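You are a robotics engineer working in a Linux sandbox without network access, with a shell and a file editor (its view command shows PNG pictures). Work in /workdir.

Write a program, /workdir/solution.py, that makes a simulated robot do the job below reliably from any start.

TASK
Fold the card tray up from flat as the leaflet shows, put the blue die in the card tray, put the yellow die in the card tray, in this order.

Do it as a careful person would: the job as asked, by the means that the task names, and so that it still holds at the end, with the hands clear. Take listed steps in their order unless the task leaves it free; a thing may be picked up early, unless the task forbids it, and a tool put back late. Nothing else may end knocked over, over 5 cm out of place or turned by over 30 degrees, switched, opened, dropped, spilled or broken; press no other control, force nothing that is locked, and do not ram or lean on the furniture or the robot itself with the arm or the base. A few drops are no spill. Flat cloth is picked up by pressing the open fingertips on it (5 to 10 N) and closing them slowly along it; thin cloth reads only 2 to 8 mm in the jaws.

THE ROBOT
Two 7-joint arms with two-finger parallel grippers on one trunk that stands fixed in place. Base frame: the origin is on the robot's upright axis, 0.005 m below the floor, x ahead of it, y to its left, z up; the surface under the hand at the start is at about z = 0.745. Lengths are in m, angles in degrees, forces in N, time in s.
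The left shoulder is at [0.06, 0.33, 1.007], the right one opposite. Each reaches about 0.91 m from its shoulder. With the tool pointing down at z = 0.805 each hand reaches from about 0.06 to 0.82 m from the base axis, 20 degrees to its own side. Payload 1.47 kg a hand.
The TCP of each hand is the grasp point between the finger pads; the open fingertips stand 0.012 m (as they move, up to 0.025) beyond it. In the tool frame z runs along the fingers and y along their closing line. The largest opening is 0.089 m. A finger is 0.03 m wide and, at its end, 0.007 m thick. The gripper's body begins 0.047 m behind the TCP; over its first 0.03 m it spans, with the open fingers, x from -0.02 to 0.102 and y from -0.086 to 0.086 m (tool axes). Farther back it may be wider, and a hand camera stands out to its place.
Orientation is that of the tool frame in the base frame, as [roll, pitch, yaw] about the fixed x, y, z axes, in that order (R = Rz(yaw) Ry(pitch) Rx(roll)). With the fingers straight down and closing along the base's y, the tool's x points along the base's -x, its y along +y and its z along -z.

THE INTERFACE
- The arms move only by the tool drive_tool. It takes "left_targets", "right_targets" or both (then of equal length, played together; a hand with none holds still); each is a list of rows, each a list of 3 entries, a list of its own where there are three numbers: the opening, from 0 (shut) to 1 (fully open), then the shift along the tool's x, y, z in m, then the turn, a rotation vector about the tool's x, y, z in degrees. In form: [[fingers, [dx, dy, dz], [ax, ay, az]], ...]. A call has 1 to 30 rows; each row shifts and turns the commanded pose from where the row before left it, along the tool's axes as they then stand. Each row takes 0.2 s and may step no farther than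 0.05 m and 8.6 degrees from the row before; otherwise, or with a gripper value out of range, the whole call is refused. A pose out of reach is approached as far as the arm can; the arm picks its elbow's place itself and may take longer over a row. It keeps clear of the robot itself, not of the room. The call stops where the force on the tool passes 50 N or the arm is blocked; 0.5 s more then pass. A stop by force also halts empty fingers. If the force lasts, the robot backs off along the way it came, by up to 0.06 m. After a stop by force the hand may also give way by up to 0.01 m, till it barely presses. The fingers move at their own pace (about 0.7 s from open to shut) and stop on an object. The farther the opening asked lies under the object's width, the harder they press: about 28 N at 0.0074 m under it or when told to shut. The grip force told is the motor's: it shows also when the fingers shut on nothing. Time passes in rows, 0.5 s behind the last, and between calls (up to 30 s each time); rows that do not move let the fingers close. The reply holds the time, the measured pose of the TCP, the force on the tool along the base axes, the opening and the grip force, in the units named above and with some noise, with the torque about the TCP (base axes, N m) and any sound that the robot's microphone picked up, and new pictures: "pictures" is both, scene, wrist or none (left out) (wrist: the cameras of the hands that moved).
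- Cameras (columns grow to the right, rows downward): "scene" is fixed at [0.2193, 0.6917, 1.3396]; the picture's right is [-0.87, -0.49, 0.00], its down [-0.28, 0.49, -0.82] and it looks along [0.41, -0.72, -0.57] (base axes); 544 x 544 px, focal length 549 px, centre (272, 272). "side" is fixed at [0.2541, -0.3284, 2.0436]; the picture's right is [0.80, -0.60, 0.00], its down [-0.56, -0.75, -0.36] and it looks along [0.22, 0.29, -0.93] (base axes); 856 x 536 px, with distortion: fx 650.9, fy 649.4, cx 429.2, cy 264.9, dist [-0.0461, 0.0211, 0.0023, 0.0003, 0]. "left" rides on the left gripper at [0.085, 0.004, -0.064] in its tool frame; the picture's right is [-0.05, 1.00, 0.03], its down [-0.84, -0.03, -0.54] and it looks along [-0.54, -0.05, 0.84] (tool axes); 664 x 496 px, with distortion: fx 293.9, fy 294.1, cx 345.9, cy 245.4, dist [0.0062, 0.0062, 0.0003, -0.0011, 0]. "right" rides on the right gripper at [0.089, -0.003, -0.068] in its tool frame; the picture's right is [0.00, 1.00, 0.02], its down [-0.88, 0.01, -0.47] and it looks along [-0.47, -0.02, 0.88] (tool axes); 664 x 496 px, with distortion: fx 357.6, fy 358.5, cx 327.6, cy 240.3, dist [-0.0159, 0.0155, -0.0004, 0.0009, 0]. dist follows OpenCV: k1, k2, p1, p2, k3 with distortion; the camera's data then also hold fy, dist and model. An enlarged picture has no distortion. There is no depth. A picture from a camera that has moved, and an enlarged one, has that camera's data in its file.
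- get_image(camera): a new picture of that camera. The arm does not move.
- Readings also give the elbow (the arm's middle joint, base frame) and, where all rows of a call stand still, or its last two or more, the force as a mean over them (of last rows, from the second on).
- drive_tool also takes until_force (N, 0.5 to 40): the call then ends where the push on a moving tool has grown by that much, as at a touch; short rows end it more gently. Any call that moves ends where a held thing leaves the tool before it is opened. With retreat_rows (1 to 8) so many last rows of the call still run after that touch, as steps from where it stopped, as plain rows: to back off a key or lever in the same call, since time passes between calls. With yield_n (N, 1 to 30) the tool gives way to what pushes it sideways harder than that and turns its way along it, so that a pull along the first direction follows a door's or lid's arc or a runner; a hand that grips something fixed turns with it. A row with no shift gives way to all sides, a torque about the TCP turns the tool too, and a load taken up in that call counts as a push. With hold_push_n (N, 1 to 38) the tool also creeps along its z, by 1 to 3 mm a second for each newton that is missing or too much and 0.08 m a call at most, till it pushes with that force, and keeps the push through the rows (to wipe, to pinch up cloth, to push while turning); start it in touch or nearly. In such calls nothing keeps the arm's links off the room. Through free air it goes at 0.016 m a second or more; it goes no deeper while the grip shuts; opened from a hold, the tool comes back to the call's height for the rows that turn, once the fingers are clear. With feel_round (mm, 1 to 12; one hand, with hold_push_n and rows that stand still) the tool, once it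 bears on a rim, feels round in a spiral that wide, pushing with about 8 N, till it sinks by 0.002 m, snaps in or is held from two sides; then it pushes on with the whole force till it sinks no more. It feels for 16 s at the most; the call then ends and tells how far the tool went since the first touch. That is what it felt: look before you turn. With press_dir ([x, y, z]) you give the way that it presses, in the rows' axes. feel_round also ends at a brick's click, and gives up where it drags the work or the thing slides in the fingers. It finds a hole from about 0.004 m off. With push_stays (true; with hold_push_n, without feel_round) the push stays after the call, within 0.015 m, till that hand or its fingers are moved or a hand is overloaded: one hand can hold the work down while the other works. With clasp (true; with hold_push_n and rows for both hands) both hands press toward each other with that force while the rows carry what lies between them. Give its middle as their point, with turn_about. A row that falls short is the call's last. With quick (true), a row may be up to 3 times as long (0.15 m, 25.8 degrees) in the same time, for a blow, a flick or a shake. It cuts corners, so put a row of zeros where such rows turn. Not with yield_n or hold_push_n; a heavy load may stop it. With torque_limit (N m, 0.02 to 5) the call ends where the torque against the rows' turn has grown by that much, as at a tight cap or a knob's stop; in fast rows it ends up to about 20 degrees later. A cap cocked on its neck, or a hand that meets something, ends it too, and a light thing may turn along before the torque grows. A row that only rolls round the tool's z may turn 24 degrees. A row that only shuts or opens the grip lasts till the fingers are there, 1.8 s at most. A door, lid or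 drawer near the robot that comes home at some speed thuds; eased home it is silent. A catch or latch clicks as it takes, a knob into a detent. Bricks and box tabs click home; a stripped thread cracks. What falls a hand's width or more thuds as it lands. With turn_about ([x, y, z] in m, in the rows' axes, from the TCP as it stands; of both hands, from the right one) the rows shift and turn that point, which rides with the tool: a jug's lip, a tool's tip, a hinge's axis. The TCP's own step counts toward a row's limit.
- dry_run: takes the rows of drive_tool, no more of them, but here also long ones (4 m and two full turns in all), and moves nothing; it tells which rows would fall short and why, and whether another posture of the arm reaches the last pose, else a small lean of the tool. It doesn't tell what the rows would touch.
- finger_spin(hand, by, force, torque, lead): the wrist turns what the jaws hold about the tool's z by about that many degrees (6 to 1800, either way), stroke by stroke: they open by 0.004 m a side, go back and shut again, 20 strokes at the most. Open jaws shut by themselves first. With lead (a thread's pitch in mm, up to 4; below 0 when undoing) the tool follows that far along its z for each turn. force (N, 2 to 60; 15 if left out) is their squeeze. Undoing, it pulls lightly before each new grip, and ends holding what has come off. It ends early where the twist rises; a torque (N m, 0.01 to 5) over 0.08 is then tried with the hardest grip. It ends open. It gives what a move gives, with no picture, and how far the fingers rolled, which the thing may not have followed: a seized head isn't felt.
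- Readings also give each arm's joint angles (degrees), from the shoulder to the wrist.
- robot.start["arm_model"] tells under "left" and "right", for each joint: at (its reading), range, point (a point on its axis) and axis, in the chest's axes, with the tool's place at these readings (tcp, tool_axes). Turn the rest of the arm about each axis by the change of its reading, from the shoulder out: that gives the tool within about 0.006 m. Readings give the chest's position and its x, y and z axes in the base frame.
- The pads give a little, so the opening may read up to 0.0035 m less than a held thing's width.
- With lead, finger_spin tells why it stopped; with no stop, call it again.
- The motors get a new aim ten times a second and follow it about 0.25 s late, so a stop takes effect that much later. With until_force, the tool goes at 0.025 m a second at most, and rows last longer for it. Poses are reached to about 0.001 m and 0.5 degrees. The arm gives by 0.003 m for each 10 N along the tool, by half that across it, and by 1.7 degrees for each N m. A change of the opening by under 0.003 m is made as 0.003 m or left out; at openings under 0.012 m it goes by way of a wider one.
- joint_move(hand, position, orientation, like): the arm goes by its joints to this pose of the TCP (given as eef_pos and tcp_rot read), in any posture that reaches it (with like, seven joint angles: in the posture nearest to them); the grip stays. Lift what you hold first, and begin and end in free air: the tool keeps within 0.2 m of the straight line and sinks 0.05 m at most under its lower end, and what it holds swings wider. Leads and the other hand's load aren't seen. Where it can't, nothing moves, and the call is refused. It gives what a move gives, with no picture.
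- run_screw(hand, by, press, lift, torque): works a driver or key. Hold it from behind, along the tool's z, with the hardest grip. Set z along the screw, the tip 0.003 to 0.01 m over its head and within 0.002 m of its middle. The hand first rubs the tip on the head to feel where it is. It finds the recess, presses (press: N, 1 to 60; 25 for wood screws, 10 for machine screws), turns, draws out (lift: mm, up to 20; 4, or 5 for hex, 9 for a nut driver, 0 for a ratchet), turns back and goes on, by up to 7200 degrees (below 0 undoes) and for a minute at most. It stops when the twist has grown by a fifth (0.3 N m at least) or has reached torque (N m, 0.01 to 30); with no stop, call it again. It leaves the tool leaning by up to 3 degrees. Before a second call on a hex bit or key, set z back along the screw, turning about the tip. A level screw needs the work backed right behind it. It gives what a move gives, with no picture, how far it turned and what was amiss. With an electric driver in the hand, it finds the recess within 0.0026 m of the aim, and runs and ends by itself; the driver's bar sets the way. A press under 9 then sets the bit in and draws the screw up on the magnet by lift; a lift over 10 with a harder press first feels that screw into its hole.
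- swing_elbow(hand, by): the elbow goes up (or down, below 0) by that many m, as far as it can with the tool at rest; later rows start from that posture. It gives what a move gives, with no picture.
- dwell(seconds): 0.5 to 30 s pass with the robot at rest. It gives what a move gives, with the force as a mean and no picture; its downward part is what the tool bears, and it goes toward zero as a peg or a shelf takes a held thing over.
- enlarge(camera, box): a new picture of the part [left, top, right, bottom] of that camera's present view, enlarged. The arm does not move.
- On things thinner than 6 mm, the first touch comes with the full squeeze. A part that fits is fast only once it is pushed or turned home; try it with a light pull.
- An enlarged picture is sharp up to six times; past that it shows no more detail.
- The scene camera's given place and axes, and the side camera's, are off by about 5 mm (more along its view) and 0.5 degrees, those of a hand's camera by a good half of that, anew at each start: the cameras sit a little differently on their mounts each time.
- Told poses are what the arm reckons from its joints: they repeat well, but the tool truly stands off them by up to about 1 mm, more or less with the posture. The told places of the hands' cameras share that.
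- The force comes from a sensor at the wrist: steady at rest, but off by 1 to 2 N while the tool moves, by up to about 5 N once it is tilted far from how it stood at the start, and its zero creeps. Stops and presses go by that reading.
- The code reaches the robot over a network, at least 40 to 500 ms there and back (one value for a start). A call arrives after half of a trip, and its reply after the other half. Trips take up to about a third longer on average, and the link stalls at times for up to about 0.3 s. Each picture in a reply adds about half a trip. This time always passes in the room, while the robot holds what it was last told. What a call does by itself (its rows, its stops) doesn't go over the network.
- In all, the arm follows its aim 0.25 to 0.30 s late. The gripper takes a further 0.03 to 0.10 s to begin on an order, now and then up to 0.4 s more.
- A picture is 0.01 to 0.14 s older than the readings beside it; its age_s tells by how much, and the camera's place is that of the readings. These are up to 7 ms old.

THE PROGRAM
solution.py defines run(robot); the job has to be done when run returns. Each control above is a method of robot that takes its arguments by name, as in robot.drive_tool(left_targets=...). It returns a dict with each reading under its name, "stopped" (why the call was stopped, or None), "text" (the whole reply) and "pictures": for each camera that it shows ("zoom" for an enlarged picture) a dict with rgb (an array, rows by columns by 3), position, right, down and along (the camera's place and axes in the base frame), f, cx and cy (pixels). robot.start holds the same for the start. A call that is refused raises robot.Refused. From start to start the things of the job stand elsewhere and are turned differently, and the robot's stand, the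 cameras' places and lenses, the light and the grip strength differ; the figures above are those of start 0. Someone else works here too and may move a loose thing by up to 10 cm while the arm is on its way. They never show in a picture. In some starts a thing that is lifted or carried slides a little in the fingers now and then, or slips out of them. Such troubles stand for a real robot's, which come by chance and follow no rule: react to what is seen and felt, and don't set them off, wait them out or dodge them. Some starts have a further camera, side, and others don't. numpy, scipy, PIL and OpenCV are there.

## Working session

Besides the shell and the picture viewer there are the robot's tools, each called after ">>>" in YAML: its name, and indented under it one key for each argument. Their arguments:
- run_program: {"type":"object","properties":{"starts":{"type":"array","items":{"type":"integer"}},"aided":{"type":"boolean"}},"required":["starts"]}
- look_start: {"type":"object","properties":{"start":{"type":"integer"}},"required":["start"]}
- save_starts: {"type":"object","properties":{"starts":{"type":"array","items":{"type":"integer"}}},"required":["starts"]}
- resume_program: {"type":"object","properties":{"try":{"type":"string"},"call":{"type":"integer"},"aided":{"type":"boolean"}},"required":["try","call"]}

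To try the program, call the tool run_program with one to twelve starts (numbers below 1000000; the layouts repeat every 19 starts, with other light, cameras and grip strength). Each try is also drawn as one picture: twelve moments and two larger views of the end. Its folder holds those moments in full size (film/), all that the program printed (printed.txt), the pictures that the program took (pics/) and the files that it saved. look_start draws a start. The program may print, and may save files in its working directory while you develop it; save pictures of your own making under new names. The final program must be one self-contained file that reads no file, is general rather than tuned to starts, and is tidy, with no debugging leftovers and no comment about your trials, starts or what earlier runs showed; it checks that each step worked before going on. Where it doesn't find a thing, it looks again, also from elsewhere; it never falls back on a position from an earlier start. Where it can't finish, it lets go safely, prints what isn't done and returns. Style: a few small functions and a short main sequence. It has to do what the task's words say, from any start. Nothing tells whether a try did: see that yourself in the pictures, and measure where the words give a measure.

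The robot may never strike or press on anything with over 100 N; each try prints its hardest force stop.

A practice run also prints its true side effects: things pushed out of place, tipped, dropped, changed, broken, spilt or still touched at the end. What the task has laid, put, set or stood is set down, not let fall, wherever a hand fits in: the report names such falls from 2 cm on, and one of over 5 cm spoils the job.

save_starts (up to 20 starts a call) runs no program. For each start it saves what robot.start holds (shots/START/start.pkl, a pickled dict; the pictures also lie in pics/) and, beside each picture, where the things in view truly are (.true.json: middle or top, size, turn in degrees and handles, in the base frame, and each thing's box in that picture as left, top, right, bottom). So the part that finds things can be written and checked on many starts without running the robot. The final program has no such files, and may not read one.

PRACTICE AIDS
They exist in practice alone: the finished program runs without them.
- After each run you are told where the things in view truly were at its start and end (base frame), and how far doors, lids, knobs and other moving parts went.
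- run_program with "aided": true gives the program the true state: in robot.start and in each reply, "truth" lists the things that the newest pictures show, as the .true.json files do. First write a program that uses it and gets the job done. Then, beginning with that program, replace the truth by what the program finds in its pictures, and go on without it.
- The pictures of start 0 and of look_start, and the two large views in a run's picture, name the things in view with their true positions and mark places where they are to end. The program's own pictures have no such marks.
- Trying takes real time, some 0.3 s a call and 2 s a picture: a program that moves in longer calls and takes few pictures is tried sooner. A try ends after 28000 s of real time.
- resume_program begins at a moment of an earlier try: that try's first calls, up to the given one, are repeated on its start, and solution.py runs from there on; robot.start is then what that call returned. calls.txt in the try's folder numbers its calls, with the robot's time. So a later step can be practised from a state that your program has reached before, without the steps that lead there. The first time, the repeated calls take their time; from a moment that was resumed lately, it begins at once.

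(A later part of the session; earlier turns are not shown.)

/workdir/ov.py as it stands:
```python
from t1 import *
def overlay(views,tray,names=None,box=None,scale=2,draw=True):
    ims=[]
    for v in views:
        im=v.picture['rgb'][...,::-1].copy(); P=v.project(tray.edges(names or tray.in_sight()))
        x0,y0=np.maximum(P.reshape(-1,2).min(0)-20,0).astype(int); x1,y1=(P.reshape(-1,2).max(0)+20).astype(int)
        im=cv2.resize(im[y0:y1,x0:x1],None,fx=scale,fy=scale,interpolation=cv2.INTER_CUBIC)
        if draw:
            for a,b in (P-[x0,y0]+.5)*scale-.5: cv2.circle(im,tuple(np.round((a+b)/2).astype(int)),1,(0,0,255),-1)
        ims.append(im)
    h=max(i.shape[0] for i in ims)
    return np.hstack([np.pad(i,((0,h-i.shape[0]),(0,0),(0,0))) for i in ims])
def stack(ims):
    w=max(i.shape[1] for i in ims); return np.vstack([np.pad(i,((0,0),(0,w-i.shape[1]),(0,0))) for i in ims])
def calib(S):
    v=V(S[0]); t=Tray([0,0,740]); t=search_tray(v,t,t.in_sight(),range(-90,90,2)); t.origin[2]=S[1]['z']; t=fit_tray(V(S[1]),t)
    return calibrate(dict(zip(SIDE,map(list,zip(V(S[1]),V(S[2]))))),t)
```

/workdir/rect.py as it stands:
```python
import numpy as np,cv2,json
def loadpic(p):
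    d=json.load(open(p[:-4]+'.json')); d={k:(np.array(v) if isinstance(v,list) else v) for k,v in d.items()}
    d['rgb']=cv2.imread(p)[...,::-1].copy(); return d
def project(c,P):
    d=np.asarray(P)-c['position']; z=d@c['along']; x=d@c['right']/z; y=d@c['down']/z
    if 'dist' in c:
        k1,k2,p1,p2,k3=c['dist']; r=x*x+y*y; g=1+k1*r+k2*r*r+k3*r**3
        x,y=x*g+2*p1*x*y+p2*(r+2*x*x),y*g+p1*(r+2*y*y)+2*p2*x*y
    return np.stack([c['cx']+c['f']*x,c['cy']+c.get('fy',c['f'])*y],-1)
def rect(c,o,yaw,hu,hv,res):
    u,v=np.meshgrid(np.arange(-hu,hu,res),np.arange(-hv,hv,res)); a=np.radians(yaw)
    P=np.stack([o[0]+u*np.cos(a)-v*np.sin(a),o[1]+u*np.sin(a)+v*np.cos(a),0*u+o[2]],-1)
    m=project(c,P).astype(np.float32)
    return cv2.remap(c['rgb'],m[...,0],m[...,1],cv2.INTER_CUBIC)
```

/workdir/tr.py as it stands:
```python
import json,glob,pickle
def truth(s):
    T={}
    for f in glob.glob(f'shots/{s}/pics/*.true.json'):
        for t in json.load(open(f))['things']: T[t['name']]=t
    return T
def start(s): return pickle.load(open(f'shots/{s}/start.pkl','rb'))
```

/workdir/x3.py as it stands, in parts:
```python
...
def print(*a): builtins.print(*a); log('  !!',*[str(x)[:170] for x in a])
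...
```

```bash
cd /workdir && sed -n 355,650p final.py
```

```text
        ends = self.project(pieces)
        run = ends[:, 1] - ends[:, 0]
        length = np.linalg.norm(run, axis=1) + 1e-6
        normals = run[:, ::-1] * [1, -1] / length[:, None]
        pixels = np.linspace(ends[:, 0], ends[:, 1], 11)[1::2]
        near, far = sample(self.shade, np.array([pixels + 0.7 * normals, pixels - 0.7 * normals]))
        steps = np.linalg.norm((near - far).mean(axis=0), axis=-1)
        return np.nan_to_num(steps) * np.minimum(length / 5, 1), normals


def sample(image, pixels):
    """The image's values at these pixels, NaN outside it."""
    flat = pixels.astype(np.float32).reshape(-1, *pixels.shape[-2:])
    values = cv2.remap(image, flat, None, cv2.INTER_LINEAR, borderValue=(np.nan,) * 3)
    return values.reshape(*pixels.shape[:-1], -1)


def support(views, tray, names):
    """How well the pictures bear out the edges of the named panels."""
    pieces = tray.edges(names)
    steps = np.array([view.contrast(pieces)[0] for view in views])
    return np.mean(steps ** 2 / (steps ** 2 + 0.08 * steps + 0.003))


def search_tray(views, tray, names):
    """Where on the table the named panels' edges match best, to a few mm."""
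    yaws, half, scores, count = np.arange(-90, 90, 1.5), 56, 0, 0
    for z in tray.origin[2] + np.array([CARD, RIM]):
        pieces = tray.edges(names)
        pieces = tray.local(pieces[(abs(pieces[..., 2] - z) < 5).all(axis=1)]) @ [1, 1j, 0]
        field = cv2.GaussianBlur(sum(view.line_field(z) for view in views), (0, 0), 1.5)
        field = np.pad(field[::2, ::2], [(half, half), (half, half), (0, 0)])
        matches = []
        for yaw in yaws:
            turned = pieces * np.exp(1j * np.radians(yaw))
            cells = turned.mean(axis=1) / (2 * CELL) + (half + 0.5) * (1 + 1j)
            twice = 2 * np.angle(turned[:, 1] - turned[:, 0], deg=True)
            pattern = np.zeros((2 * half + 1, 2 * half + 1, 2), np.float32)
            pattern[cells.real.astype(int), cells.imag.astype(int)] = np.c_[cos(twice), sin(twice)]
            matches.append(cv2.matchTemplate(field, pattern, cv2.TM_CCORR))
        scores, count = scores + np.array(matches), count + len(pieces) * len(views)
    if scores.max() < 0.23 * count:
        raise Failed('the tray is not to be seen')
    k, row, column = np.unravel_index(scores.argmax(), scores.shape)
    return Tray([*GRID[2 * row, 2 * column], tray.origin[2]], yaws[k], tray.bend)


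def settle_tray(views, tray, names, reach):
    """Refine the tray's place by the named panels, within about that reach."""
    for scale in reach, reach / 2, reach / 4:
        for move in (0, 1, 0), (1, 0, 0), (0, 0, 0.6):
            tray = max((tray.moved(*np.multiply(move, k)) for k in np.linspace(-scale, scale, 13)),
                       key=partial(support, views, names=names))
    return tray


def read_bends(views, tray, name, angles):
    """The tray with the named crease set to the angle that the pictures show."""
    end = name.split()[0]
    if 'outer' not in name:
        choices = [{name: angle} for angle in angles]
    else:
        choices = [{name: angle, end + ' wall top': 0.6 * curl, end + ' inner wall': 0.4 * curl}
                   for angle in range(0, 70, 3) for curl in range(0, 115, 5)]
    names = {other for other in tray.in_sight() if moves_with(other, name)}
    return max(map(tray.bent, choices), key=partial(support, views, names=names))


def fit_tray(views, tray, handled=None):
    """Find the tray anew; the handled crease may be at any angle, others near their last."""
    known = {name for name in tray.in_sight() if not moves_with(name, handled)}
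    slots = {name for name in known if 'slots' in name}
    tray = settle_tray(views, search_tray(views, tray, known), known, 4)
    for reach in (4, 1.5) if slots else ():
        tray = settle_tray(views, tray, slots, reach)
        for name in 'front wall', 'back wall':
            if tray.bend[name] > 5 and name != handled:
                tray = read_bends(views, tray, name, tray.bend[name] + np.arange(-14, 14, 0.7))
    if handled:
        tray = read_bends(views, tray, handled, range(-20 if 'ear' in handled else 0, 110))
    return tray


def moves_with(name, handled):
    """Whether a panel hangs on the handled one."""
    if not handled:
        return False
    if 'outer' in handled:
        return name.startswith(handled.split()[0]) and 'wall' in name
    return handled.replace(' wall', '') in name


def calibrate(views, tray):
    """Each hand camera's correction, from its views of the flat blank from two sides."""
    names = [{name} for name in tray.bend if len(tray.edges({name}))]
    spread = np.r_[50, 50, 20, [2, 2, 3, 0.3, 0.3, 0.3] * 2]

    def apply(guess):
        for hand, correction in zip(SIDE, guess[3:].reshape(2, 6)):
            for view in views[hand]:
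                view.correction = correction
        return tray.moved(*guess[:3])

    def sightings(view, blank, reach):
        """Points on the blank's edges, their pixels in the picture and the edges' normals."""
        seen = np.concatenate([settle_tray([view], blank, one, reach).edges(one) for one in names])
        points = blank.local(np.concatenate([blank.edges(one) for one in names])).mean(axis=1)
        steps, normals = view.contrast(seen)
        return view, points, view.project(seen.mean(axis=1)), normals * (steps[:, None] > 0.05)

    def misfit(guess):
        blank = apply(guess)
        errors = np.concatenate([((view.project(blank.point(points)) - pixels) * normals).sum(1)
                                 for view, points, pixels, normals in marks])
        return np.r_[errors / (1 + errors ** 2) ** 0.25, guess / spread]

    guess = np.zeros(15)
    for reach in 8, 4, 3:
        marks = [sightings(view, apply(guess), reach) for hand in SIDE for view in views[hand]]
        guess = least_squares(misfit, guess, x_scale=spread).x
    return dict(zip(SIDE, guess[3:].reshape(2, 6)))


def find_table_edge(views, tray):
    """The table's front edge as x over y: the nearest long straight line before the blank."""
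    field = sum(view.line_field(tray.origin[2]) for view in views)
    field[(abs(tray.local(np.dstack([GRID, 0 * GRID[..., 0]]))[..., :2]) < [122, 220]).all(-1)] = 0
    along, backs = np.arange(-450, 450, 4), np.arange(120, 400, CELL)
    lines = []
    for angle in np.arange(-20, 20.1, 0.5):
        x = tray.origin[0] - backs[:, None] - along * sin(angle)
        y = tray.origin[1] + along * cos(angle) + 0 * x
        values = np.nan_to_num(sample(field, ((np.dstack([x, y]) - GRID[0, 0]) / CELL)[..., ::-1]))
        scores = -values.mean(axis=1) @ [cos(2 * angle), sin(2 * angle)]
        lines += [(score, back, angle) for score, back in zip(scores, backs) if score > 0.3]
    lines = lines or [(0, 135, 0)]  # unseen, trust no more table than the blank lies on
    nearest = min(back for _, back, _ in lines)
    _, back, angle = max(line for line in lines if line[1] < nearest + 10)
    slope = -sin(angle) / cos(angle)
    return np.poly1d([slope, tray.origin[0] - back - slope * tray.origin[1]])


def round_patches(view, name, z):
    """Middle and roundness of each patch of a die's size and tint, at many thresholds."""
    width, tint = DICE[name]
    top = view.top_view(view.colour - np.median(view.colour, (0, 1)), z + DIE_TOP)
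    glow = np.where(top @ tint > 0.15, top @ tint + top.max(axis=2), -np.inf)
    for level in np.arange(-0.3, 2, 0.05):
        outlines, _ = cv2.findContours(np.uint8(glow > level), cv2.RETR_LIST, cv2.CHAIN_APPROX_NONE)
        for outline in outlines:
            (column, row), radius = cv2.minEnclosingCircle(outline)
            if 0.82 < 2 * radius * CELL / width < 1.3:
                fill = -cv2.contourArea(outline, oriented=True) / (np.pi * radius ** 2)
                if fill > 0.45:
                    yield np.append(GRID[0, 0] + [CELL * row, CELL * column], z), fill ** 4


def find_die(views, name, near):
    """Where a die shows most clearly near a point of the table, or None."""
    patches = [patch for view in views for patch in round_patches(view, name, near[2])]
    best, found = 0, None
    for middle, _ in patches:
        places, weights = zip(*(patch for patch in patches if distance(patch[0], middle) < 15))
        score = np.sqrt(sum(weights)) * np.exp(-distance(middle, near) / 100)
        if sum(weights) > 0.8 and score > best:
            best, found = score, np.average(places, 0, weights)
    return found


# ------------------------------------------------------------------ folding

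def parked(tray, hand):
    return tip_pose(tray.origin + [0, 190 * SIDE[hand], 140], SLANT[hand], 0.4)


def feel_table(job):
    """Find the table's height by touching the blank."""
    arms, tray = job.arms, job.tray
    high, low, deep = (tip_pose(tray.origin + [0, 30, z], SLANT['left'], SHUT, -16)
                       for z in (130, 25, -20))
    arms.play({'left': [high, low], 'right': [parked(tray, 'right')] * 2})
    arms.touch('left', deep, 4)
    tray.origin[2] = arms.tip('left', -16)[2] - 3


def drag_blank(job, goal):
    """Drag the flat blank to goal, square to the robot, by fingertips set in two slots."""
    arms, tray = job.arms, job.tray
    slot = np.array([32.4 * np.sign(tray.yaw or 1), 91.6, 0])

    def spot(hand, z, share=0):
        point = tray.origin + (goal - tray.origin) * share + [0, 0, z]
        point += rot('z', tray.yaw * (1 - share)) @ slot * SIDE[hand]
        return tip_pose(point, rot('z', tray.yaw * (1 - share)) @ SLANT[hand], 0, -16)

    arms.play({hand: [spot(hand, 130), spot(hand, 12)] for hand in SIDE})
    arms.play({hand: [spot(hand, -5, share) for share in (0, *np.linspace(0, 1, 7))]
               for hand in SIDE}, step=6)
    arms.play({hand: [spot(hand, 20, 1)] for hand in SIDE}, step=5)
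    tray.origin = goal


def slide_tray(job, goal):
    """Slide the tray to goal, square to the robot, by its raised front wall."""
    arms, tray = job.arms, job.tray

    def grip(z, opening):
        return tray.pose([-63, 0, z], SLANT['left'], opening)

    arms.play({'left': [grip(130, 0.35), grip(32, 0.35)], 'right': [parked(tray, 'right')] * 2})
    arms.move('left', grip(32, 0))
    tray.origin, tray.yaw = goal, 0
    arms.play({'left': [grip(32, 0)], 'right': [parked(tray, 'right')]}, step=6)
    arms.move('left', grip(32, 0.35))


def pin(job, hand, y, lean=0, force=28):
    """Hold the floor down, leaning along x by so many N against the other hand."""
    arms, tray = job.arms, job.tray

    def spot(z):
        return tray.pose([-8 * np.sign(lean), y * SIDE[hand], z], SLANT[hand], 0.16)

    arms.play({hand: [spot(120), spot(120), spot(18)],
               OTHER[hand]: [parked(tray, OTHER[hand])] * 3})
    rest = arms.force(hand)
    arms.touch(hand, spot(-5), 4)
    arms.press(hand, force)
    for _ in range(2):
        excess = (arms.force(hand) - rest + [lean, 0, 0]) * [1, 1, 0]
        if np.linalg.norm(excess) > 2:
            arms.press(hand, force, 0.6 * excess)
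            job.strain[hand] = job.strain.get(hand, 0) + 0.6 * excess


def pushing(tray, yaw, side, opening, first, second=None, y=0, pitch=-1.5):
    """The pose that pushes a flap inward with the sides of both fingers.

    first and second are each finger's distance from the tray's middle and height.
    """
    second = second or first
    out, up = np.subtract(first, second) / (opening * SPAN + 7)
    skew = np.degrees([-np.arcsin(side * out), np.arcsin(up / np.sqrt(1 - out ** 2))])
    turn = rot('z', yaw) @ rot('yzx', [side * pitch, *skew]) @ DOWN
    out, z = np.add(first, second) / 2
    return tray.pose(rot('z', yaw) @ [side * out, y, z], turn, opening, 16 * side)


def catch_edge(arms, hand, pose, edge, force, lift):
    """Get under a flat flap: one finger rubs its edge up, the other slips below.

    Returns how far the hand has to aim beyond the edge to keep that force on it.
    """
    inward = pose((0, 0)).tcp - pose((1, 0)).tcp
    lag, out = 3.5, edge + 5
    arms.move(hand, pose((out + 3, 90)), pose((out + 3, 25)), pose((out, 4), (out + lag, 6)))
    rest = arms.force(hand)

    def missing():
        return force + inward @ (arms.force(hand) - rest)

    arms.touch(hand, pose((out, -5), (out + lag, -3)), 2, step=1)
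    z = (arms.aim[hand].tcp - pose((out, 0), (out + lag, 2)).tcp)[2] - 0.8
    out = edge - force * GIVE
    for _ in range(3):
        arms.move(hand, pose((out, z), (out + lag, z + 2.5)), step=4)
        out -= missing() * GIVE
        if missing() < force / 4:
            break
    out -= 1
    arms.move(hand, pose((out, z + lift), (out + lag, z + 2.5)), step=3)
    out -= missing() * GIVE
    z += (arms.aim[hand].tcp - arms.pose(hand).tcp)[2]
    arms.move(hand, pose((out, z + lift), (out + lag, z + 2.5)),
              pose((out - 0.5, z + lift), (out - 0.5, z + 2.5)),
              pose((out - 0.5 + lag, z + lift), (out - 1, z + 4)),
              pose((out - 1 + lag, z + lift + 1), (out - 1.5, z + 7)), step=3)
    return edge - out + 1.5 + np.clip(missing() * GIVE, 0, 3)


def lift_wall(job, wall):
    """Raise a long wall off the table."""
    arms, side = job.arms, WALL[wall]
    y = 35 if wall == 'front' else -10
    pose = partial(pushing, job.tray, 0, side, 0.45, y=y)
    pin(job, 'left', 45, 5 * side)
    arms.move('right', pose((125, 110), y=-150))
    ahead = catch_edge(arms, 'right', pose, 114, 9, 9)
    for angle, along in (20, y), (35, y), (50, y), (65, y / 2 - 15), (75, -35):
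        out, z = 61.5 + 52 * cos(angle) - ahead, min(38, 52 * sin(angle) - 3)
        arms.move('right', pose((out + 3, z + 2), (out, z), y=along), step=6)
    arms.move('right', pose((55, 40), y=-45), pose((112, 40), y=-45), step=8)
    arms.move('right', pose((112, 90), y=-80), pose((60, 120), y=-170))


def bend_wall(job, wall, far):
```

```bash
cd /workdir && cat x3.py data.py && cat t8.py && ls runs/037_start303 runs/037_start303/pics | head -80
```

```text
# ---- debug wrapper (not part of the final program)
import builtins,pickle
def log(*a):
    with open('log.txt','a') as f: builtins.print(*a,file=f)
np.set_printoptions(suppress=True,linewidth=200)
KEYS=[w+' wall' for w in WALL]+[h+' '+w+' ear' for h in SIDE for w in WALL]+[h+' '+n for h in SIDE for n in('outer wall','wall top','inner wall')]
def angles(b): return ' '.join(('%.0f'%b[n] if n in b else '-')+(' |' if i in(1,5,8) else '') for i,n in enumerate(KEYS)).replace('-0','0')
class Spy:
    def __init__(s,r): s.r=r; s.start=r.start; s.Refused=r.Refused; s.T={}; s.n=0; s.job=None; s.note(r.start)
    def bend(s):
        c=s.T.get('card tray'); sw=dict(left='right',right='left',front='back',back='front') if c and c['yaw']>0 else {}
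        return {' '.join(sw.get(w,w) for w in n.split()):v['now'] for n,v in s.T.items() if 'now' in v}
    def note(s,r):
        for t in r.get('truth',[]): s.T[t['name'].replace('card tray ','')]=t
        if s.job and 'left_eef_pos' in r:
            a=Arms.__new__(Arms); a.reply=r; t=s.job.tray; F=rot('z',t.yaw); f=lambda v,k=0:','.join('%.*f'%(k,x) for x in v); c=s.T.get('card tray')
            with open('trace.txt','a') as g: builtins.print(s.n,'t%.0f'%r['time_s'],*[h[0].upper()+' '+f(F.T@(a.tip(h)-t.origin))+' f '+f(F.T@a.force(h))+' g%.0f'%a.gap(h)+' e'+f(a.pose(h).tcp-s.job.arms.aim[h].tcp) for h in SIDE],*(['[',angles(s.bend()),']',f(F.T@(np.array(c['centre'])*1000-t.origin))+' %.0f'%((c['yaw']+180)%180-90)] if c else []),(r['stopped'] or '')[:30],*[l for l in r['text'].split('\n') if 'heard' in l],file=g)
        with open('text.txt','a') as f: builtins.print('##',s.n,r['text'],file=f)
        return r
    def __getattr__(s,name):
        def call(**k):
            s.n+=1
            try: return s.note(getattr(s.r,name)(**k))
            except s.Refused as e: log(s.n,'REFUSED',name,e); raise
        return call
def print(*a): builtins.print(*a); log('  !!',*[str(x)[:170] for x in a])
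_init,_photo,_look,_attempt,_survey,_seek,_run=Job.__init__,photograph,look,attempt,survey,seek_die,run
def init(s,robot): s.spy=robot; robot.job=None; _init(s,robot); robot.job=s; s.last=''
Job.__init__=init
def state(job): return dict(origin=job.tray.origin.tolist(),yaw=float(job.tray.yaw),bend={k:float(v) for k,v in job.tray.bend.items()},dice={k:v.tolist() for k,v in job.dice.items()},edge=job.table_edge is not None and [float(job.table_edge[1]),float(job.table_edge[0])],corr={k:v.tolist() for k,v in job.correction.items()})
def photograph(job,points,turn=None):
    v=_photo(job,points,turn)
    pickle.dump(dict(tag='look' if len(v)==2 else 'die',call=job.spy.n,truth=job.spy.T,state=state(job),pics={h:{k:x for k,x in w.picture.items() if k!='rgb'} for h,w in zip(points,v)},z=job.tray.origin[2]),open('snap%03d.pkl'%job.spy.n,'wb'))
    return v
def look(job,handled=None):
    v=_look(job,handled); t=job.tray; c=job.spy.T.get('card tray')
    pickle.dump(state(job),open('state%03d.pkl'%job.spy.n,'wb'))
    log(job.spy.n,job.last,'%.0f,%.0f,%.0f'%(*t.origin[:2],t.yaw),'s%.2f'%support(v,t,t.in_sight()),angles(t.bend),*(['TRUE',angles(job.spy.bend()),(t.origin-np.array(c['centre'])*1000)[:2].round(1)] if c else [])); job.last=''
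    return v
def attempt(job,worker,action,*a):
    job.last=' '.join([action.__name__]+[x if isinstance(x,str) else str(np.round(x)) for x in a]); _attempt(job,worker,action,*a)
def survey(job):
    _survey(job); log('z %.1f'%job.tray.origin[2],'edge',job.table_edge.c.round(2),*[d[:2].round() for d in job.dice.values()],*[c.round(1) for c in job.correction.values()])
def seek_die(job,name):
    h=_seek(job,name); log(job.spy.n,name,job.dice[name][:2].round(),job.tray.local(job.dice[name])[:2].round()); return h
def resumed(robot,s):
    r=Spy(robot); r.start=dict(robot.start); r.start['pictures']={h:r.get_image(camera=h)['pictures'][h] for h in SIDE}; r.get_image(camera='side')
    job=Job(r); job.tray=Tray(s['origin'],s['yaw'],s['bend']); job.dice={k:np.array(v) for k,v in s['dice'].items()}
    job.table_edge=np.poly1d(s['edge']); job.correction={k:np.array(v) for k,v in s['corr'].items()}; return job
def run(robot): _run(Spy(robot))
import glob,pickle,json,cv2,numpy as np
from rect import loadpic
def snaps(d):
    d='runs/'+d; J={f:json.load(open(f))['position'] for f in sorted(glob.glob(d+'/pics/*.json')) if 'true' not in f and '/000_' not in f}; out=[]
    for f in sorted(glob.glob(d+'/snap*.pkl')):
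        s=pickle.load(open(f,'rb'))
        for h,p in s['pics'].items():
            g=next(k for k in J if k.endswith(h+'.json') and np.abs(J[k]-p['position']).max()<2e-4); J.pop(g); p['rgb']=cv2.imread(g[:-4]+'png')[...,::-1].copy(); p['file']=g[:-4]+'png'
        out.append(s)
    return out
from ov import *
from tr import *
import glob
for s in range(19):
    S=start(s); T=truth(s); v=[View(S['pictures'][h],np.zeros(6)) for h in SIDE]; o=np.array(T['card tray']['centre'])*1000
    print(s,*[(lambda f:None if f is None else (f-np.array(T[n+' die']['centre'])*1000)[:2].round())(find_die(v,n,o)) for n in DICE],end=' | ')
S=snaps('035_start8'); ims=[]
for s in S:
    if s['call'] in(4,397):
        v=V(s)[1]; t=np.nan_to_num(v.top_view(v.picture['rgb'].astype(np.float32),753))[150:380,80:260]; ims.append(cv2.resize(t[::-1,::-1,::-1],None,fx=2,fy=2))
cv2.imwrite('pics/o1.png',np.hstack(ims))
runs/037_start303:
calls.txt
film
film.png
log.txt
pics
printed.txt
snap004.pkl
snap011.pkl
snap013.pkl
snap015.pkl
snap026.pkl
snap036.pkl
snap061.pkl
snap078.pkl
snap103.pkl
snap118.pkl
snap138.pkl
snap158.pkl
snap178.pkl
snap197.pkl
snap206.pkl
snap215.pkl
snap245.pkl
snap254.pkl
snap282.pkl
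snap297.pkl
snap336.pkl
snap374.pkl
snap377.pkl
snap385.pkl
snap388.pkl
snap391.pkl
snap404.pkl
snap407.pkl
snap410.pkl
snap412.pkl
snap414.pkl
snap416.pkl
snap418.pkl
snap421.pkl
snap433.pkl
snap436.pkl
solution.py
state011.pkl
state015.pkl
state026.pkl
state036.pkl
state061.pkl
state078.pkl
state103.pkl
state118.pkl
state138.pkl
state158.pkl
state178.pkl
state197.pkl
state206.pkl
state215.pkl
state245.pkl
state254.pkl
state282.pkl
state297.pkl
state336.pkl
state374.pkl
state385.pkl
state404.pkl
state433.pkl
text.txt
trace.txt

runs/037_start303/pics:
000_left.json
000_left.png
000_right.json
000_right.png
000_scene.json
000_scene.png
000_side.json
000_side.png
004_left.json
```

```bash
cd /workdir && cat ov.py mont.py; ls runs/037_start303/pics | head -30; python - <<'P'
import cv2,numpy as np
d='runs/037_start303/pics/'
import glob
fs=sorted(glob.glob(d+'*.png'))
print(fs[:14])
sel=[f for f in fs if f.split('/')[-1][:3] in('000','004','013') and ('left' in f or 'right' in f)]
ims=[cv2.imread(f) for f in sel]
cv2.imwrite('pics/o1.png',np.vstack([np.hstack(ims[i:i+2]) for i in range(0,6,2)]))
P
```

```text
from t1 import *
def overlay(views,tray,names=None,box=None,scale=2,draw=True):
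    ims=[]
    for v in views:
        im=v.picture['rgb'][...,::-1].copy(); P=v.project(tray.edges(names or tray.in_sight()))
        x0,y0=np.maximum(P.reshape(-1,2).min(0)-20,0).astype(int); x1,y1=(P.reshape(-1,2).max(0)+20).astype(int)
        im=cv2.resize(im[y0:y1,x0:x1],None,fx=scale,fy=scale,interpolation=cv2.INTER_CUBIC)
        if draw:
            for a,b in (P-[x0,y0]+.5)*scale-.5: cv2.circle(im,tuple(np.round((a+b)/2).astype(int)),1,(0,0,255),-1)
        ims.append(im)
    h=max(i.shape[0] for i in ims)
    return np.hstack([np.pad(i,((0,h-i.shape[0]),(0,0),(0,0))) for i in ims])
def stack(ims):
    w=max(i.shape[1] for i in ims); return np.vstack([np.pad(i,((0,0),(0,w-i.shape[1]),(0,0))) for i in ims])
def calib(S):
    v=V(S[0]); t=Tray([0,0,740]); t=search_tray(v,t,t.in_sight(),range(-90,90,2)); t.origin[2]=S[1]['z']; t=fit_tray(V(S[1]),t)
    return calibrate(dict(zip(SIDE,map(list,zip(V(S[1]),V(S[2]))))),t)
import sys,cv2,numpy as np
# usage: mont.py out cols height files...
out,cols,h=sys.argv[1],int(sys.argv[2]),int(sys.argv[3])
ims=[]
for f in sys.argv[4:]:
    i=cv2.imread(f); i=cv2.resize(i,(int(i.shape[1]*h/i.shape[0]),h),interpolation=cv2.INTER_AREA)
    cv2.putText(i,f.split('/')[-1][:-4],(3,14),0,0.5,(0,255,255),1,cv2.LINE_AA); ims.append(i)
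rows=[np.hstack(ims[k:k+cols]) for k in range(0,len(ims),cols)]
w=max(r.shape[1] for r in rows)
cv2.imwrite(out,np.vstack([np.pad(r,((0,0),(0,w-r.shape[1]),(0,0))) for r in rows]))
000_left.json
000_left.png
000_right.json
000_right.png
000_scene.json
000_scene.png
000_side.json
000_side.png
004_left.json
004_left.png
004_right.json
004_right.png
013_left.json
013_left.png
013_right.json
013_right.png
016_left.json
016_left.png
016_right.json
016_right.png
020_left.json
020_left.png
020_right.json
020_right.png
034_left.json
034_left.png
034_right.json
034_right.png
047_left.json
047_left.png
['runs/037_start303/pics/000_left.png', 'runs/037_start303/pics/000_right.png', 'runs/037_start303/pics/000_scene.png', 'runs/037_start303/pics/000_side.png', 'runs/037_start303/pics/004_left.png', 'runs/037_start303/pics/004_right.png', 'runs/037_start303/pics/013_left.png', 'runs/037_start303/pics/013_right.png', 'runs/037_start303/pics/016_left.png', 'runs/037_start303/pics/016_right.png', 'runs/037_start303/pics/020_left.png', 'runs/037_start303/pics/020_right.png', 'runs/037_start303/pics/034_left.png', 'runs/037_start303/pics/034_right.png']
```

View /workdir/pics/o1.png

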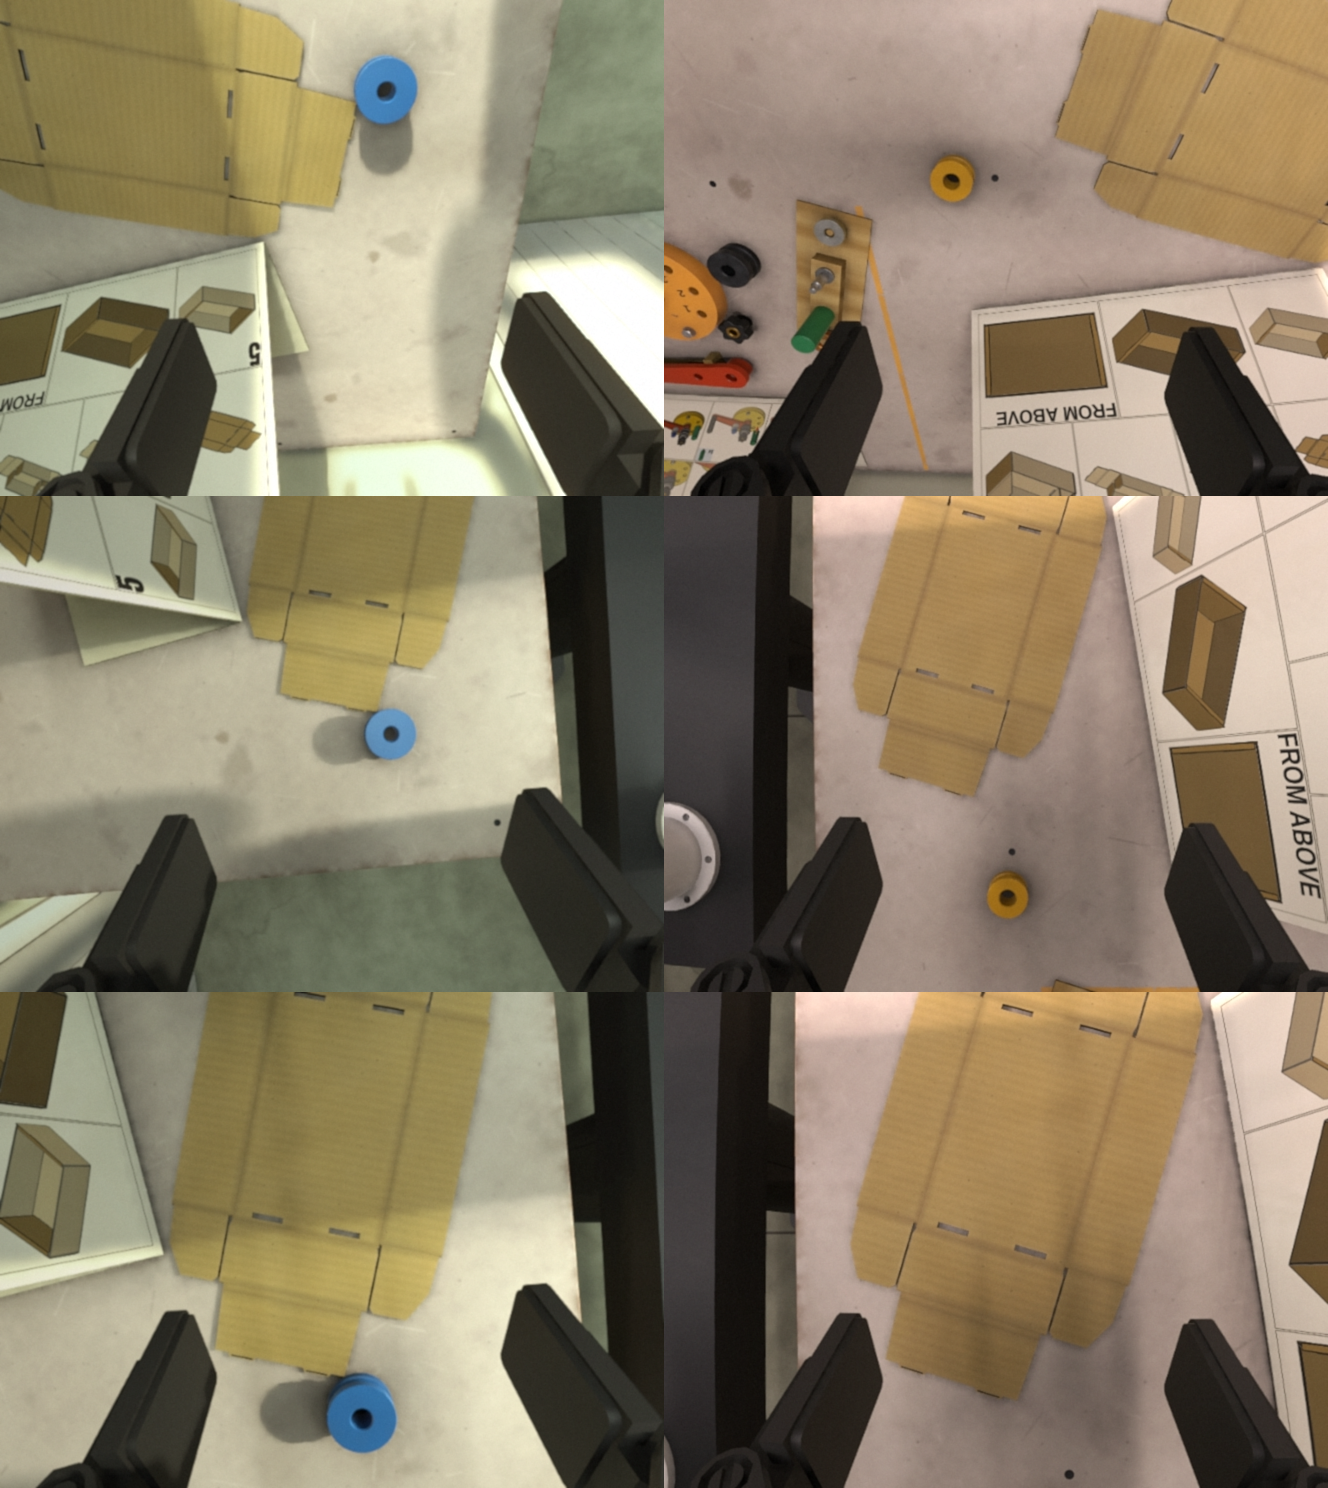

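```bash
cd /workdir && cat t1.py | head -30; for d in runs/037_*; do echo $d; grep -E '^z |blue \[|yellow \[' $d/log.txt | grep -v carry | cut -c1-70 | tr '\n' ';'; echo; done
```

```text
import sys,time,warnings
exec(''.join(open(f).read() for f in('p1_base.py','p2_tray.py','p3_see.py')))
from data import snaps
np.set_printoptions(suppress=True,linewidth=200)
def true(s):
    T=s['truth']; t=T['card tray']; flip=t['yaw']>0; sw=dict(left='right',right='left',front='back',back='front')
    b={' '.join(sw.get(w,w) if flip else w for w in n.split()):v['now'] for n,v in T.items() if 'now' in v}
    return Tray([*np.array(t['centre'][:2])*1000,t['foot_top_z'][0]*1000],(t['yaw']+180)%180-90).bent(b)
def V(s,C=None): return [View(p,C[h] if C else np.zeros(6)) for h,p in s['pics'].items()]
if __name__=='__main__':
  for r in sys.argv[1:]:
    S=snaps(r); v=V(S[0]); t=Tray([0,0,740]); t=search_tray(v,t,t.in_sight(),range(-90,90,2)); print(r,(t.origin-true(S[0]).origin)[:2],t.yaw-true(S[0]).yaw,'edge',np.round(find_table_edge(v,t),2))
    t.origin[2]=S[1]['z']; t=fit_tray(V(S[1]),t); print(' uncal',(t.origin-true(S[1]).origin).round(1))
    C=calibrate(dict(zip(SIDE,map(list,zip(V(S[1]),V(S[2]))))),t); print(' ',*[c.round(2) for c in C.values()])
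    prev=true(S[1]); o=[]
    for s in S[3:]:
        if s['tag']!='look': continue
        T=true(s); ch=[n for n in T.bend if abs(T.bend[n]-prev.bend[n])>20]; prev=T; h=ch[0] if ch else None
        if h and ('top' in h or 'inner' in h): h=h.split()[0]+' outer wall'
        if h and 'outer' in h and T.bend[h]>80: e=h.split()[0]; t=t.bent({h:89.5,e+' wall top':88,e+' inner wall':92,'front wall':88.5,'back wall':88.5}); h=None
        if abs(t.yaw-T.yaw)>15: t.yaw=0
        v=V(s,C); t0=time.time(); t=fit_tray(v,t,h); d=t.origin-T.origin
        o.append('%d:%.1f,%.1f,%.1f w%.0f,%.0f s%.2f'%(s['call'],d[0],d[1],t.yaw-T.yaw,*[t.bend[w+' wall']-T.bend[w+' wall'] for w in WALL],support(v,t,t.in_sight()))+(' %s %.0f/%.0f'%(h.split()[-1][0],t.bend[h],T.bend[h]) if h else '')+(' c%.0f/%.0f'%(t.curl(h.split()[0]),T.curl(h.split()[0])) if h and 'outer' in h else ''))
    print('  ',' | '.join(o),'%.1fs'%(time.time()-t0))
runs/037_start118
z 743.0 edge [ -0.11 318.26] [455. 277.] [ 559. -288.] [ 1.4  4.3  6.3;342 blue [457. 279.] [-31. 279.];357 blue [474.  20.] [ 0. 21.];360 yellow [ 563. -292.] [ 105. -285.];375 yellow [470. -55.] [ -1. -54.];
runs/037_start139
z 748.2 edge [287.] [482. 347.] [ 459. -278.] [ 2.6  2.7  4.7  0.3 -0.;360 blue [482. 348.] [ 23. 342.];375 blue [446.  30.] [-0. 22.];378 yellow [ 460. -280.] [  27. -287.];393 yellow [443. -46.] [ -0. -54.];
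runs/037_start161
z 734.3 edge [ -0.1  284.09] [426. 333.] [ 528. -302.] [ 1.4  1.8  6.5;381 blue [429. 335.] [-28. 348.];396 blue [447.   8.] [ 1. 22.];399 yellow [ 526. -301.] [  89. -284.];414 yellow [442. -69.] [ -2. -55.];
runs/037_start181
z 738.9 edge [ -0.14 283.53] [444. 294.] [ 547. -365.] [ 0.2  2.1  0.8;352 blue [446. 295.] [-35. 337.];367 blue [458. -21.] [-0. 23.];370 yellow [ 550. -368.] [ 116. -317.];385 yellow [454. -97.] [  1. -53.];
runs/037_start201
z 730.5 edge [  0.08 283.99] [525. 318.] [ 473. -291.] [ 4.9  3.5 -0.4;385 blue [525. 321.] [ 74. 326.];400 blue [441.  19.] [-1. 22.];403 yellow [ 472. -291.] [  40. -287.];416 yellow [ 486. -308.] [  55. -304.];431 yellow [439. -57.] [ -0. -55.];
runs/037_start221
z 730.1 edge [ -0.04 365.39] [562. 321.] [ 592. -287.] [ 3.4  2.3  0. ;367 blue [561. 322.] [ 51. 324.];382 blue [501.  21.] [-1. 22.];385 yellow [ 595. -291.] [ 102. -287.];400 yellow [500. -55.] [  1. -53.];
runs/037_start243
z 734.5 edge [ -0.09 291.81] [469. 234.] [ 518. -323.] [ 2.4  2.3 -0.7;363 blue [469. 236.] [ 11. 273.];378 blue [450. -14.] [-0. 21.];381 yellow [ 518. -327.] [  78. -289.];396 yellow [449. -89.] [  2. -54.];
runs/037_start263
z 735.3 edge [  0.05 490.32] [710. 338.] [ 639. -295.] [ 1.5  2.  -0.5;373 blue [709. 342.] [123. 353.];388 blue [574.  14.] [-1. 21.];391 yellow [ 640. -298.] [  75. -288.];406 yellow [573. -61.] [  2. -54.];
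runs/037_start283
z 733.3 edge [ -0.08 324.35] [453. 303.] [ 567. -300.] [ 2.1 -2.   1.1;368 blue [453. 304.] [-40. 317.];383 blue [488.   8.] [ 2. 22.];386 yellow [ 567. -299.] [  88. -284.];400 yellow [ 565. -366.] [  86. -350.];415 yellow [487. -69.] [  2. -55.];
runs/037_start303
z 738.4 edge [ -0.05 234.21] [411. 203.] [531.  53.] [ 2.6  1.9  2.4 -;377 blue [413. 205.] [  0. 401.];391 blue [417. 305.] [  1. 501.];407 blue [ 400. -173.] [-1. 23.];421 yellow [ 487. -380.] [  93. -181.];436 yellow [ 398. -251.] [ -0. -55.];
runs/037_start306
z 734.6 edge [ -0.17 220.42] [401. 184.] [ 465. -420.] [-1.1  0.7  2.3;456 blue [402. 184.] [  6. 261.];471 blue [389. -54.] [-0. 22.];474 yellow [ 468. -420.] [  88. -342.];489 yellow [ 387. -132.] [  1. -55.];
runs/037_start98
z 736.2 edge [  0.06 341.58] [574. 284.] [ 548. -355.] [ 2.5  1.1  6.7;369 blue [572. 287.] [ 47. 330.];384 blue [509. -19.] [ 1. 21.];387 yellow [ 551. -357.] [  60. -314.];402 yellow [501. -94.] [ -3. -54.];
```

```bash
cd /workdir && for s in 161 263 306 201; do echo == $s; sed -n '12,60p' runs/037_start$s/log.txt | cut -c1-150; done
```

```text
== 161
181 fold_ear right front 459,-37,-4 s0.56 83 81 | 86 85 90 0 | 0 0 0 | 0 0 0
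202 fold_ear right back 464,-41,-4 s0.52 83 82 | 86 85 90 83 | 0 0 0 | 0 0 0
211 slide_tray [447. -35. 734.] 446,-35,-0 s0.53 90 82 | 86 85 90 83 | 0 0 0 | 0 0 0
240 lift_end left 446,-36,0 s0.53 88 82 | 86 85 90 83 | 48 0 0 | 0 0 0
249 slide_tray [445. -14. 734.] 445,-14,0 s0.51 90 83 | 86 85 90 83 | 48 0 0 | 0 0 0
279 lift_end right 447,-15,-0 s0.50 90 82 | 86 85 90 83 | 48 0 0 | 48 0 0
295 bend_wall back 104 445,-15,-2 s0.51 90 88 | 86 85 90 83 | 48 0 0 | 48 0 0
  !! roll_end was broken off: stopped in row 6 (right hand): the force on the tool passed its limit at 51 N (the readings are from after the stop); th
303 roll_end left 445,-15,-2 s0.51 90 88 | 86 85 90 83 | 48 0 0 | 48 0 0
341 roll_end left 446,-12,-1 s0.50 89 87 | 86 85 90 83 | 90 88 92 | 48 0 0
378 roll_end right 446,-14,-2 s0.49 88 88 | 86 85 90 83 | 90 88 92 | 90 88 92
381 blue [429. 335.] [-28. 348.]
393 carry_die left blue [ 0 22] 0 445,-14,-2 s0.52 88 88 | 86 85 90 83 | 90 88 92 | 90 88 92
396 blue [447.   8.] [ 1. 22.]
399 yellow [ 526. -301.] [  89. -284.]
411 carry_die right yellow [  0. -55.] -90 445,-14,-2 s0.51 88 88 | 86 85 90 83 | 90 88 92 | 90 88 92
414 yellow [442. -69.] [ -2. -55.]
  !! Done: the tray is folded and both dice lie in it.
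== 263
167 fold_ear left back 580,-36,-2 s0.51 83 81 | 87 86 0 0 | 0 0 0 | 0 0 0
187 fold_ear right front 585,-37,-2 s0.49 82 81 | 87 86 92 0 | 0 0 0 | 0 0 0
206 fold_ear right back 587,-37,-2 s0.50 83 79 | 87 86 92 84 | 0 0 0 | 0 0 0
  !! lift_end was broken off: stopped in row 6 (right hand): the force on the tool passed its limit at 50 N (the readings are from after the stop); th
214 lift_end left 590,-36,-2 s0.49 82 79 | 87 86 92 84 | 0 0 0 | 0 0 0
242 lift_end left 591,-36,-2 s0.49 82 79 | 87 86 92 84 | 48 0 0 | 0 0 0
251 slide_tray [578.  -7. 735.] 577,-5,1 s0.50 88 79 | 87 86 92 84 | 48 0 0 | 0 0 0
281 lift_end right 579,-6,0 s0.51 88 79 | 87 86 92 84 | 48 0 0 | 48 0 0
297 bend_wall back 104 575,-5,-2 s0.43 88 88 | 87 86 92 84 | 48 0 0 | 48 0 0
334 roll_end left 574,-6,-2 s0.47 88 88 | 87 86 92 84 | 90 88 92 | 48 0 0
370 roll_end right 574,-7,-2 s0.46 88 88 | 87 86 92 84 | 90 88 92 | 90 88 92
373 blue [709. 342.] [123. 353.]
385 carry_die left blue [ 0 22] 0 575,-7,-2 s0.47 88 88 | 87 86 92 84 | 90 88 92 | 90 88 92
388 blue [574.  14.] [-1. 21.]
391 yellow [ 640. -298.] [  75. -288.]
403 carry_die right yellow [  0. -55.] -90 573,-7,-2 s0.47 88 88 | 87 86 92 84 | 90 88 92 | 90 88 92
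406 yellow [573. -61.] [  2. -54.]
  !! Done: the tray is folded and both dice lie in it.
== 306
186 fold_ear right back 403,-64,-0 s0.47 86 83 | 91 84 89 85 | 0 0 0 | 0 0 0
195 slide_tray [ 398. -104.  735.] 396,-104,-0 s0.44 90 83 | 91 84 89 85 | 0 0 0 | 0 0 0
224 lift_end left 396,-104,-0 s0.45 90 83 | 91 84 89 85 | 48 0 0 | 0 0 0
233 slide_tray [391. -64. 735.] 389,-64,-0 s0.45 90 83 | 91 84 89 85 | 48 0 0 | 0 0 0
261 lift_end right 388,-63,-0 s0.42 90 83 | 91 84 89 85 | 48 0 0 | 48 0 0
278 bend_wall back 104 386,-64,-2 s0.44 90 89 | 91 84 89 85 | 48 0 0 | 48 0 0
316 roll_end left 384,-64,-2 s0.44 90 88 | 91 84 89 85 | 90 88 92 | 48 0 0
  !! roll_end was broken off: stopped in row 1 (left hand): the force on the tool passed its limit at 50 N (the readings are from after the stop); the
342 roll_end right 384,-66,-2 s0.45 90 88 | 91 84 89 85 | 90 88 92 | 54 51 34
  !! roll_end was broken off: stopped in row 1 (left hand): the force on the tool passed its limit at 50 N (the readings are from after the stop); the
367 roll_end right 385,-68,-2 s0.45 90 88 | 91 84 89 85 | 90 88 92 | 51 54 36
  !! roll_end was broken off: stopped in row 1 (left hand): the force on the tool passed its limit at 50 N (the readings are from after the stop); the
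391 roll_end right 388,-72,-2 s0.47 90 88 | 91 84 89 85 | 90 88 92 | 57 48 32
  !! roll_end was broken off: stopped in row 1 (left hand): the force on the tool passed its limit at 50 N (the readings are from after the stop); the
416 roll_end right 389,-76,-2 s0.48 90 88 | 91 84 89 85 | 90 88 92 | 51 57 38
453 roll_end right 389,-77,-2 s0.40 88 88 | 91 84 89 85 | 90 88 92 | 90 88 92
456 blue [402. 184.] [  6. 261.]
468 carry_die left blue [ 0 22] 0 389,-76,-2 s0.42 88 88 | 91 84 89 85 | 90 88 92 | 90 88 92
471 blue [389. -54.] [-0. 22.]
474 yellow [ 468. -420.] [  88. -342.]
486 carry_die right yellow [  0. -55.] -90 387,-77,-2 s0.43 88 88 | 91 84 89 85 | 90 88 92 | 90 88 92
489 yellow [ 387. -132.] [  1. -55.]
  !! Done: the tray is folded and both dice lie in it.
== 201
177 fold_ear right front 440,-38,-1 s0.52 83 83 | 85 86 90 0 | 0 0 0 | 0 0 0
197 fold_ear right back 442,-40,-2 s0.55 83 80 | 85 86 90 84 | 0 0 0 | 0 0 0
228 lift_end left 444,-40,-2 s0.54 83 80 | 85 86 90 84 | 48 0 0 | 0 0 0
237 slide_tray [444.  -3. 730.] 441,-2,0 s0.51 90 80 | 85 86 90 84 | 48 0 0 | 0 0 0
267 lift_end right 443,-3,0 s0.50 90 80 | 85 86 90 84 | 48 0 0 | 45 3 2
283 bend_wall back 104 440,-4,-2 s0.50 90 87 | 85 86 90 84 | 48 0 0 | 45 3 2
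  !! roll_end was broken off: stopped in row 1 (right hand): the force on the tool passed its limit at 50 N (the readings are from after the stop); th
309 roll_end left 441,-2,-2 s0.54 89 86 | 85 86 90 84 | 51 54 36 | 45 3 2
345 roll_end left 441,-2,-2 s0.53 88 88 | 85 86 90 84 | 90 88 92 | 45 3 2
382 roll_end right 441,-3,-2 s0.51 88 88 | 85 86 90 84 | 90 88 92 | 90 88 92
385 blue [525. 321.] [ 74. 326.]
397 carry_die left blue [ 0 22] 0 441,-3,-2 s0.52 88 88 | 85 86 90 84 | 90 88 92 | 90 88 92
400 blue [441.  19.] [-1. 22.]
403 yellow [ 472. -291.] [  40. -287.]
  !! carry_die was broken off: the yellow die slipped out
413 carry_die right yellow [  0. -55.] -90 441,-3,-2 s0.51 88 88 | 85 86 90 84 | 90 88 92 | 90 88 92
416 yellow [ 486. -308.] [  55. -304.]
428 carry_die right yellow [  0. -55.] -90 441,-3,-2 s0.52 88 88 | 85 86 90 84 | 90 88 92 | 90 88 92
431 yellow [439. -57.] [ -0. -55.]
  !! Done: the tray is folded and both dice lie in it.
```

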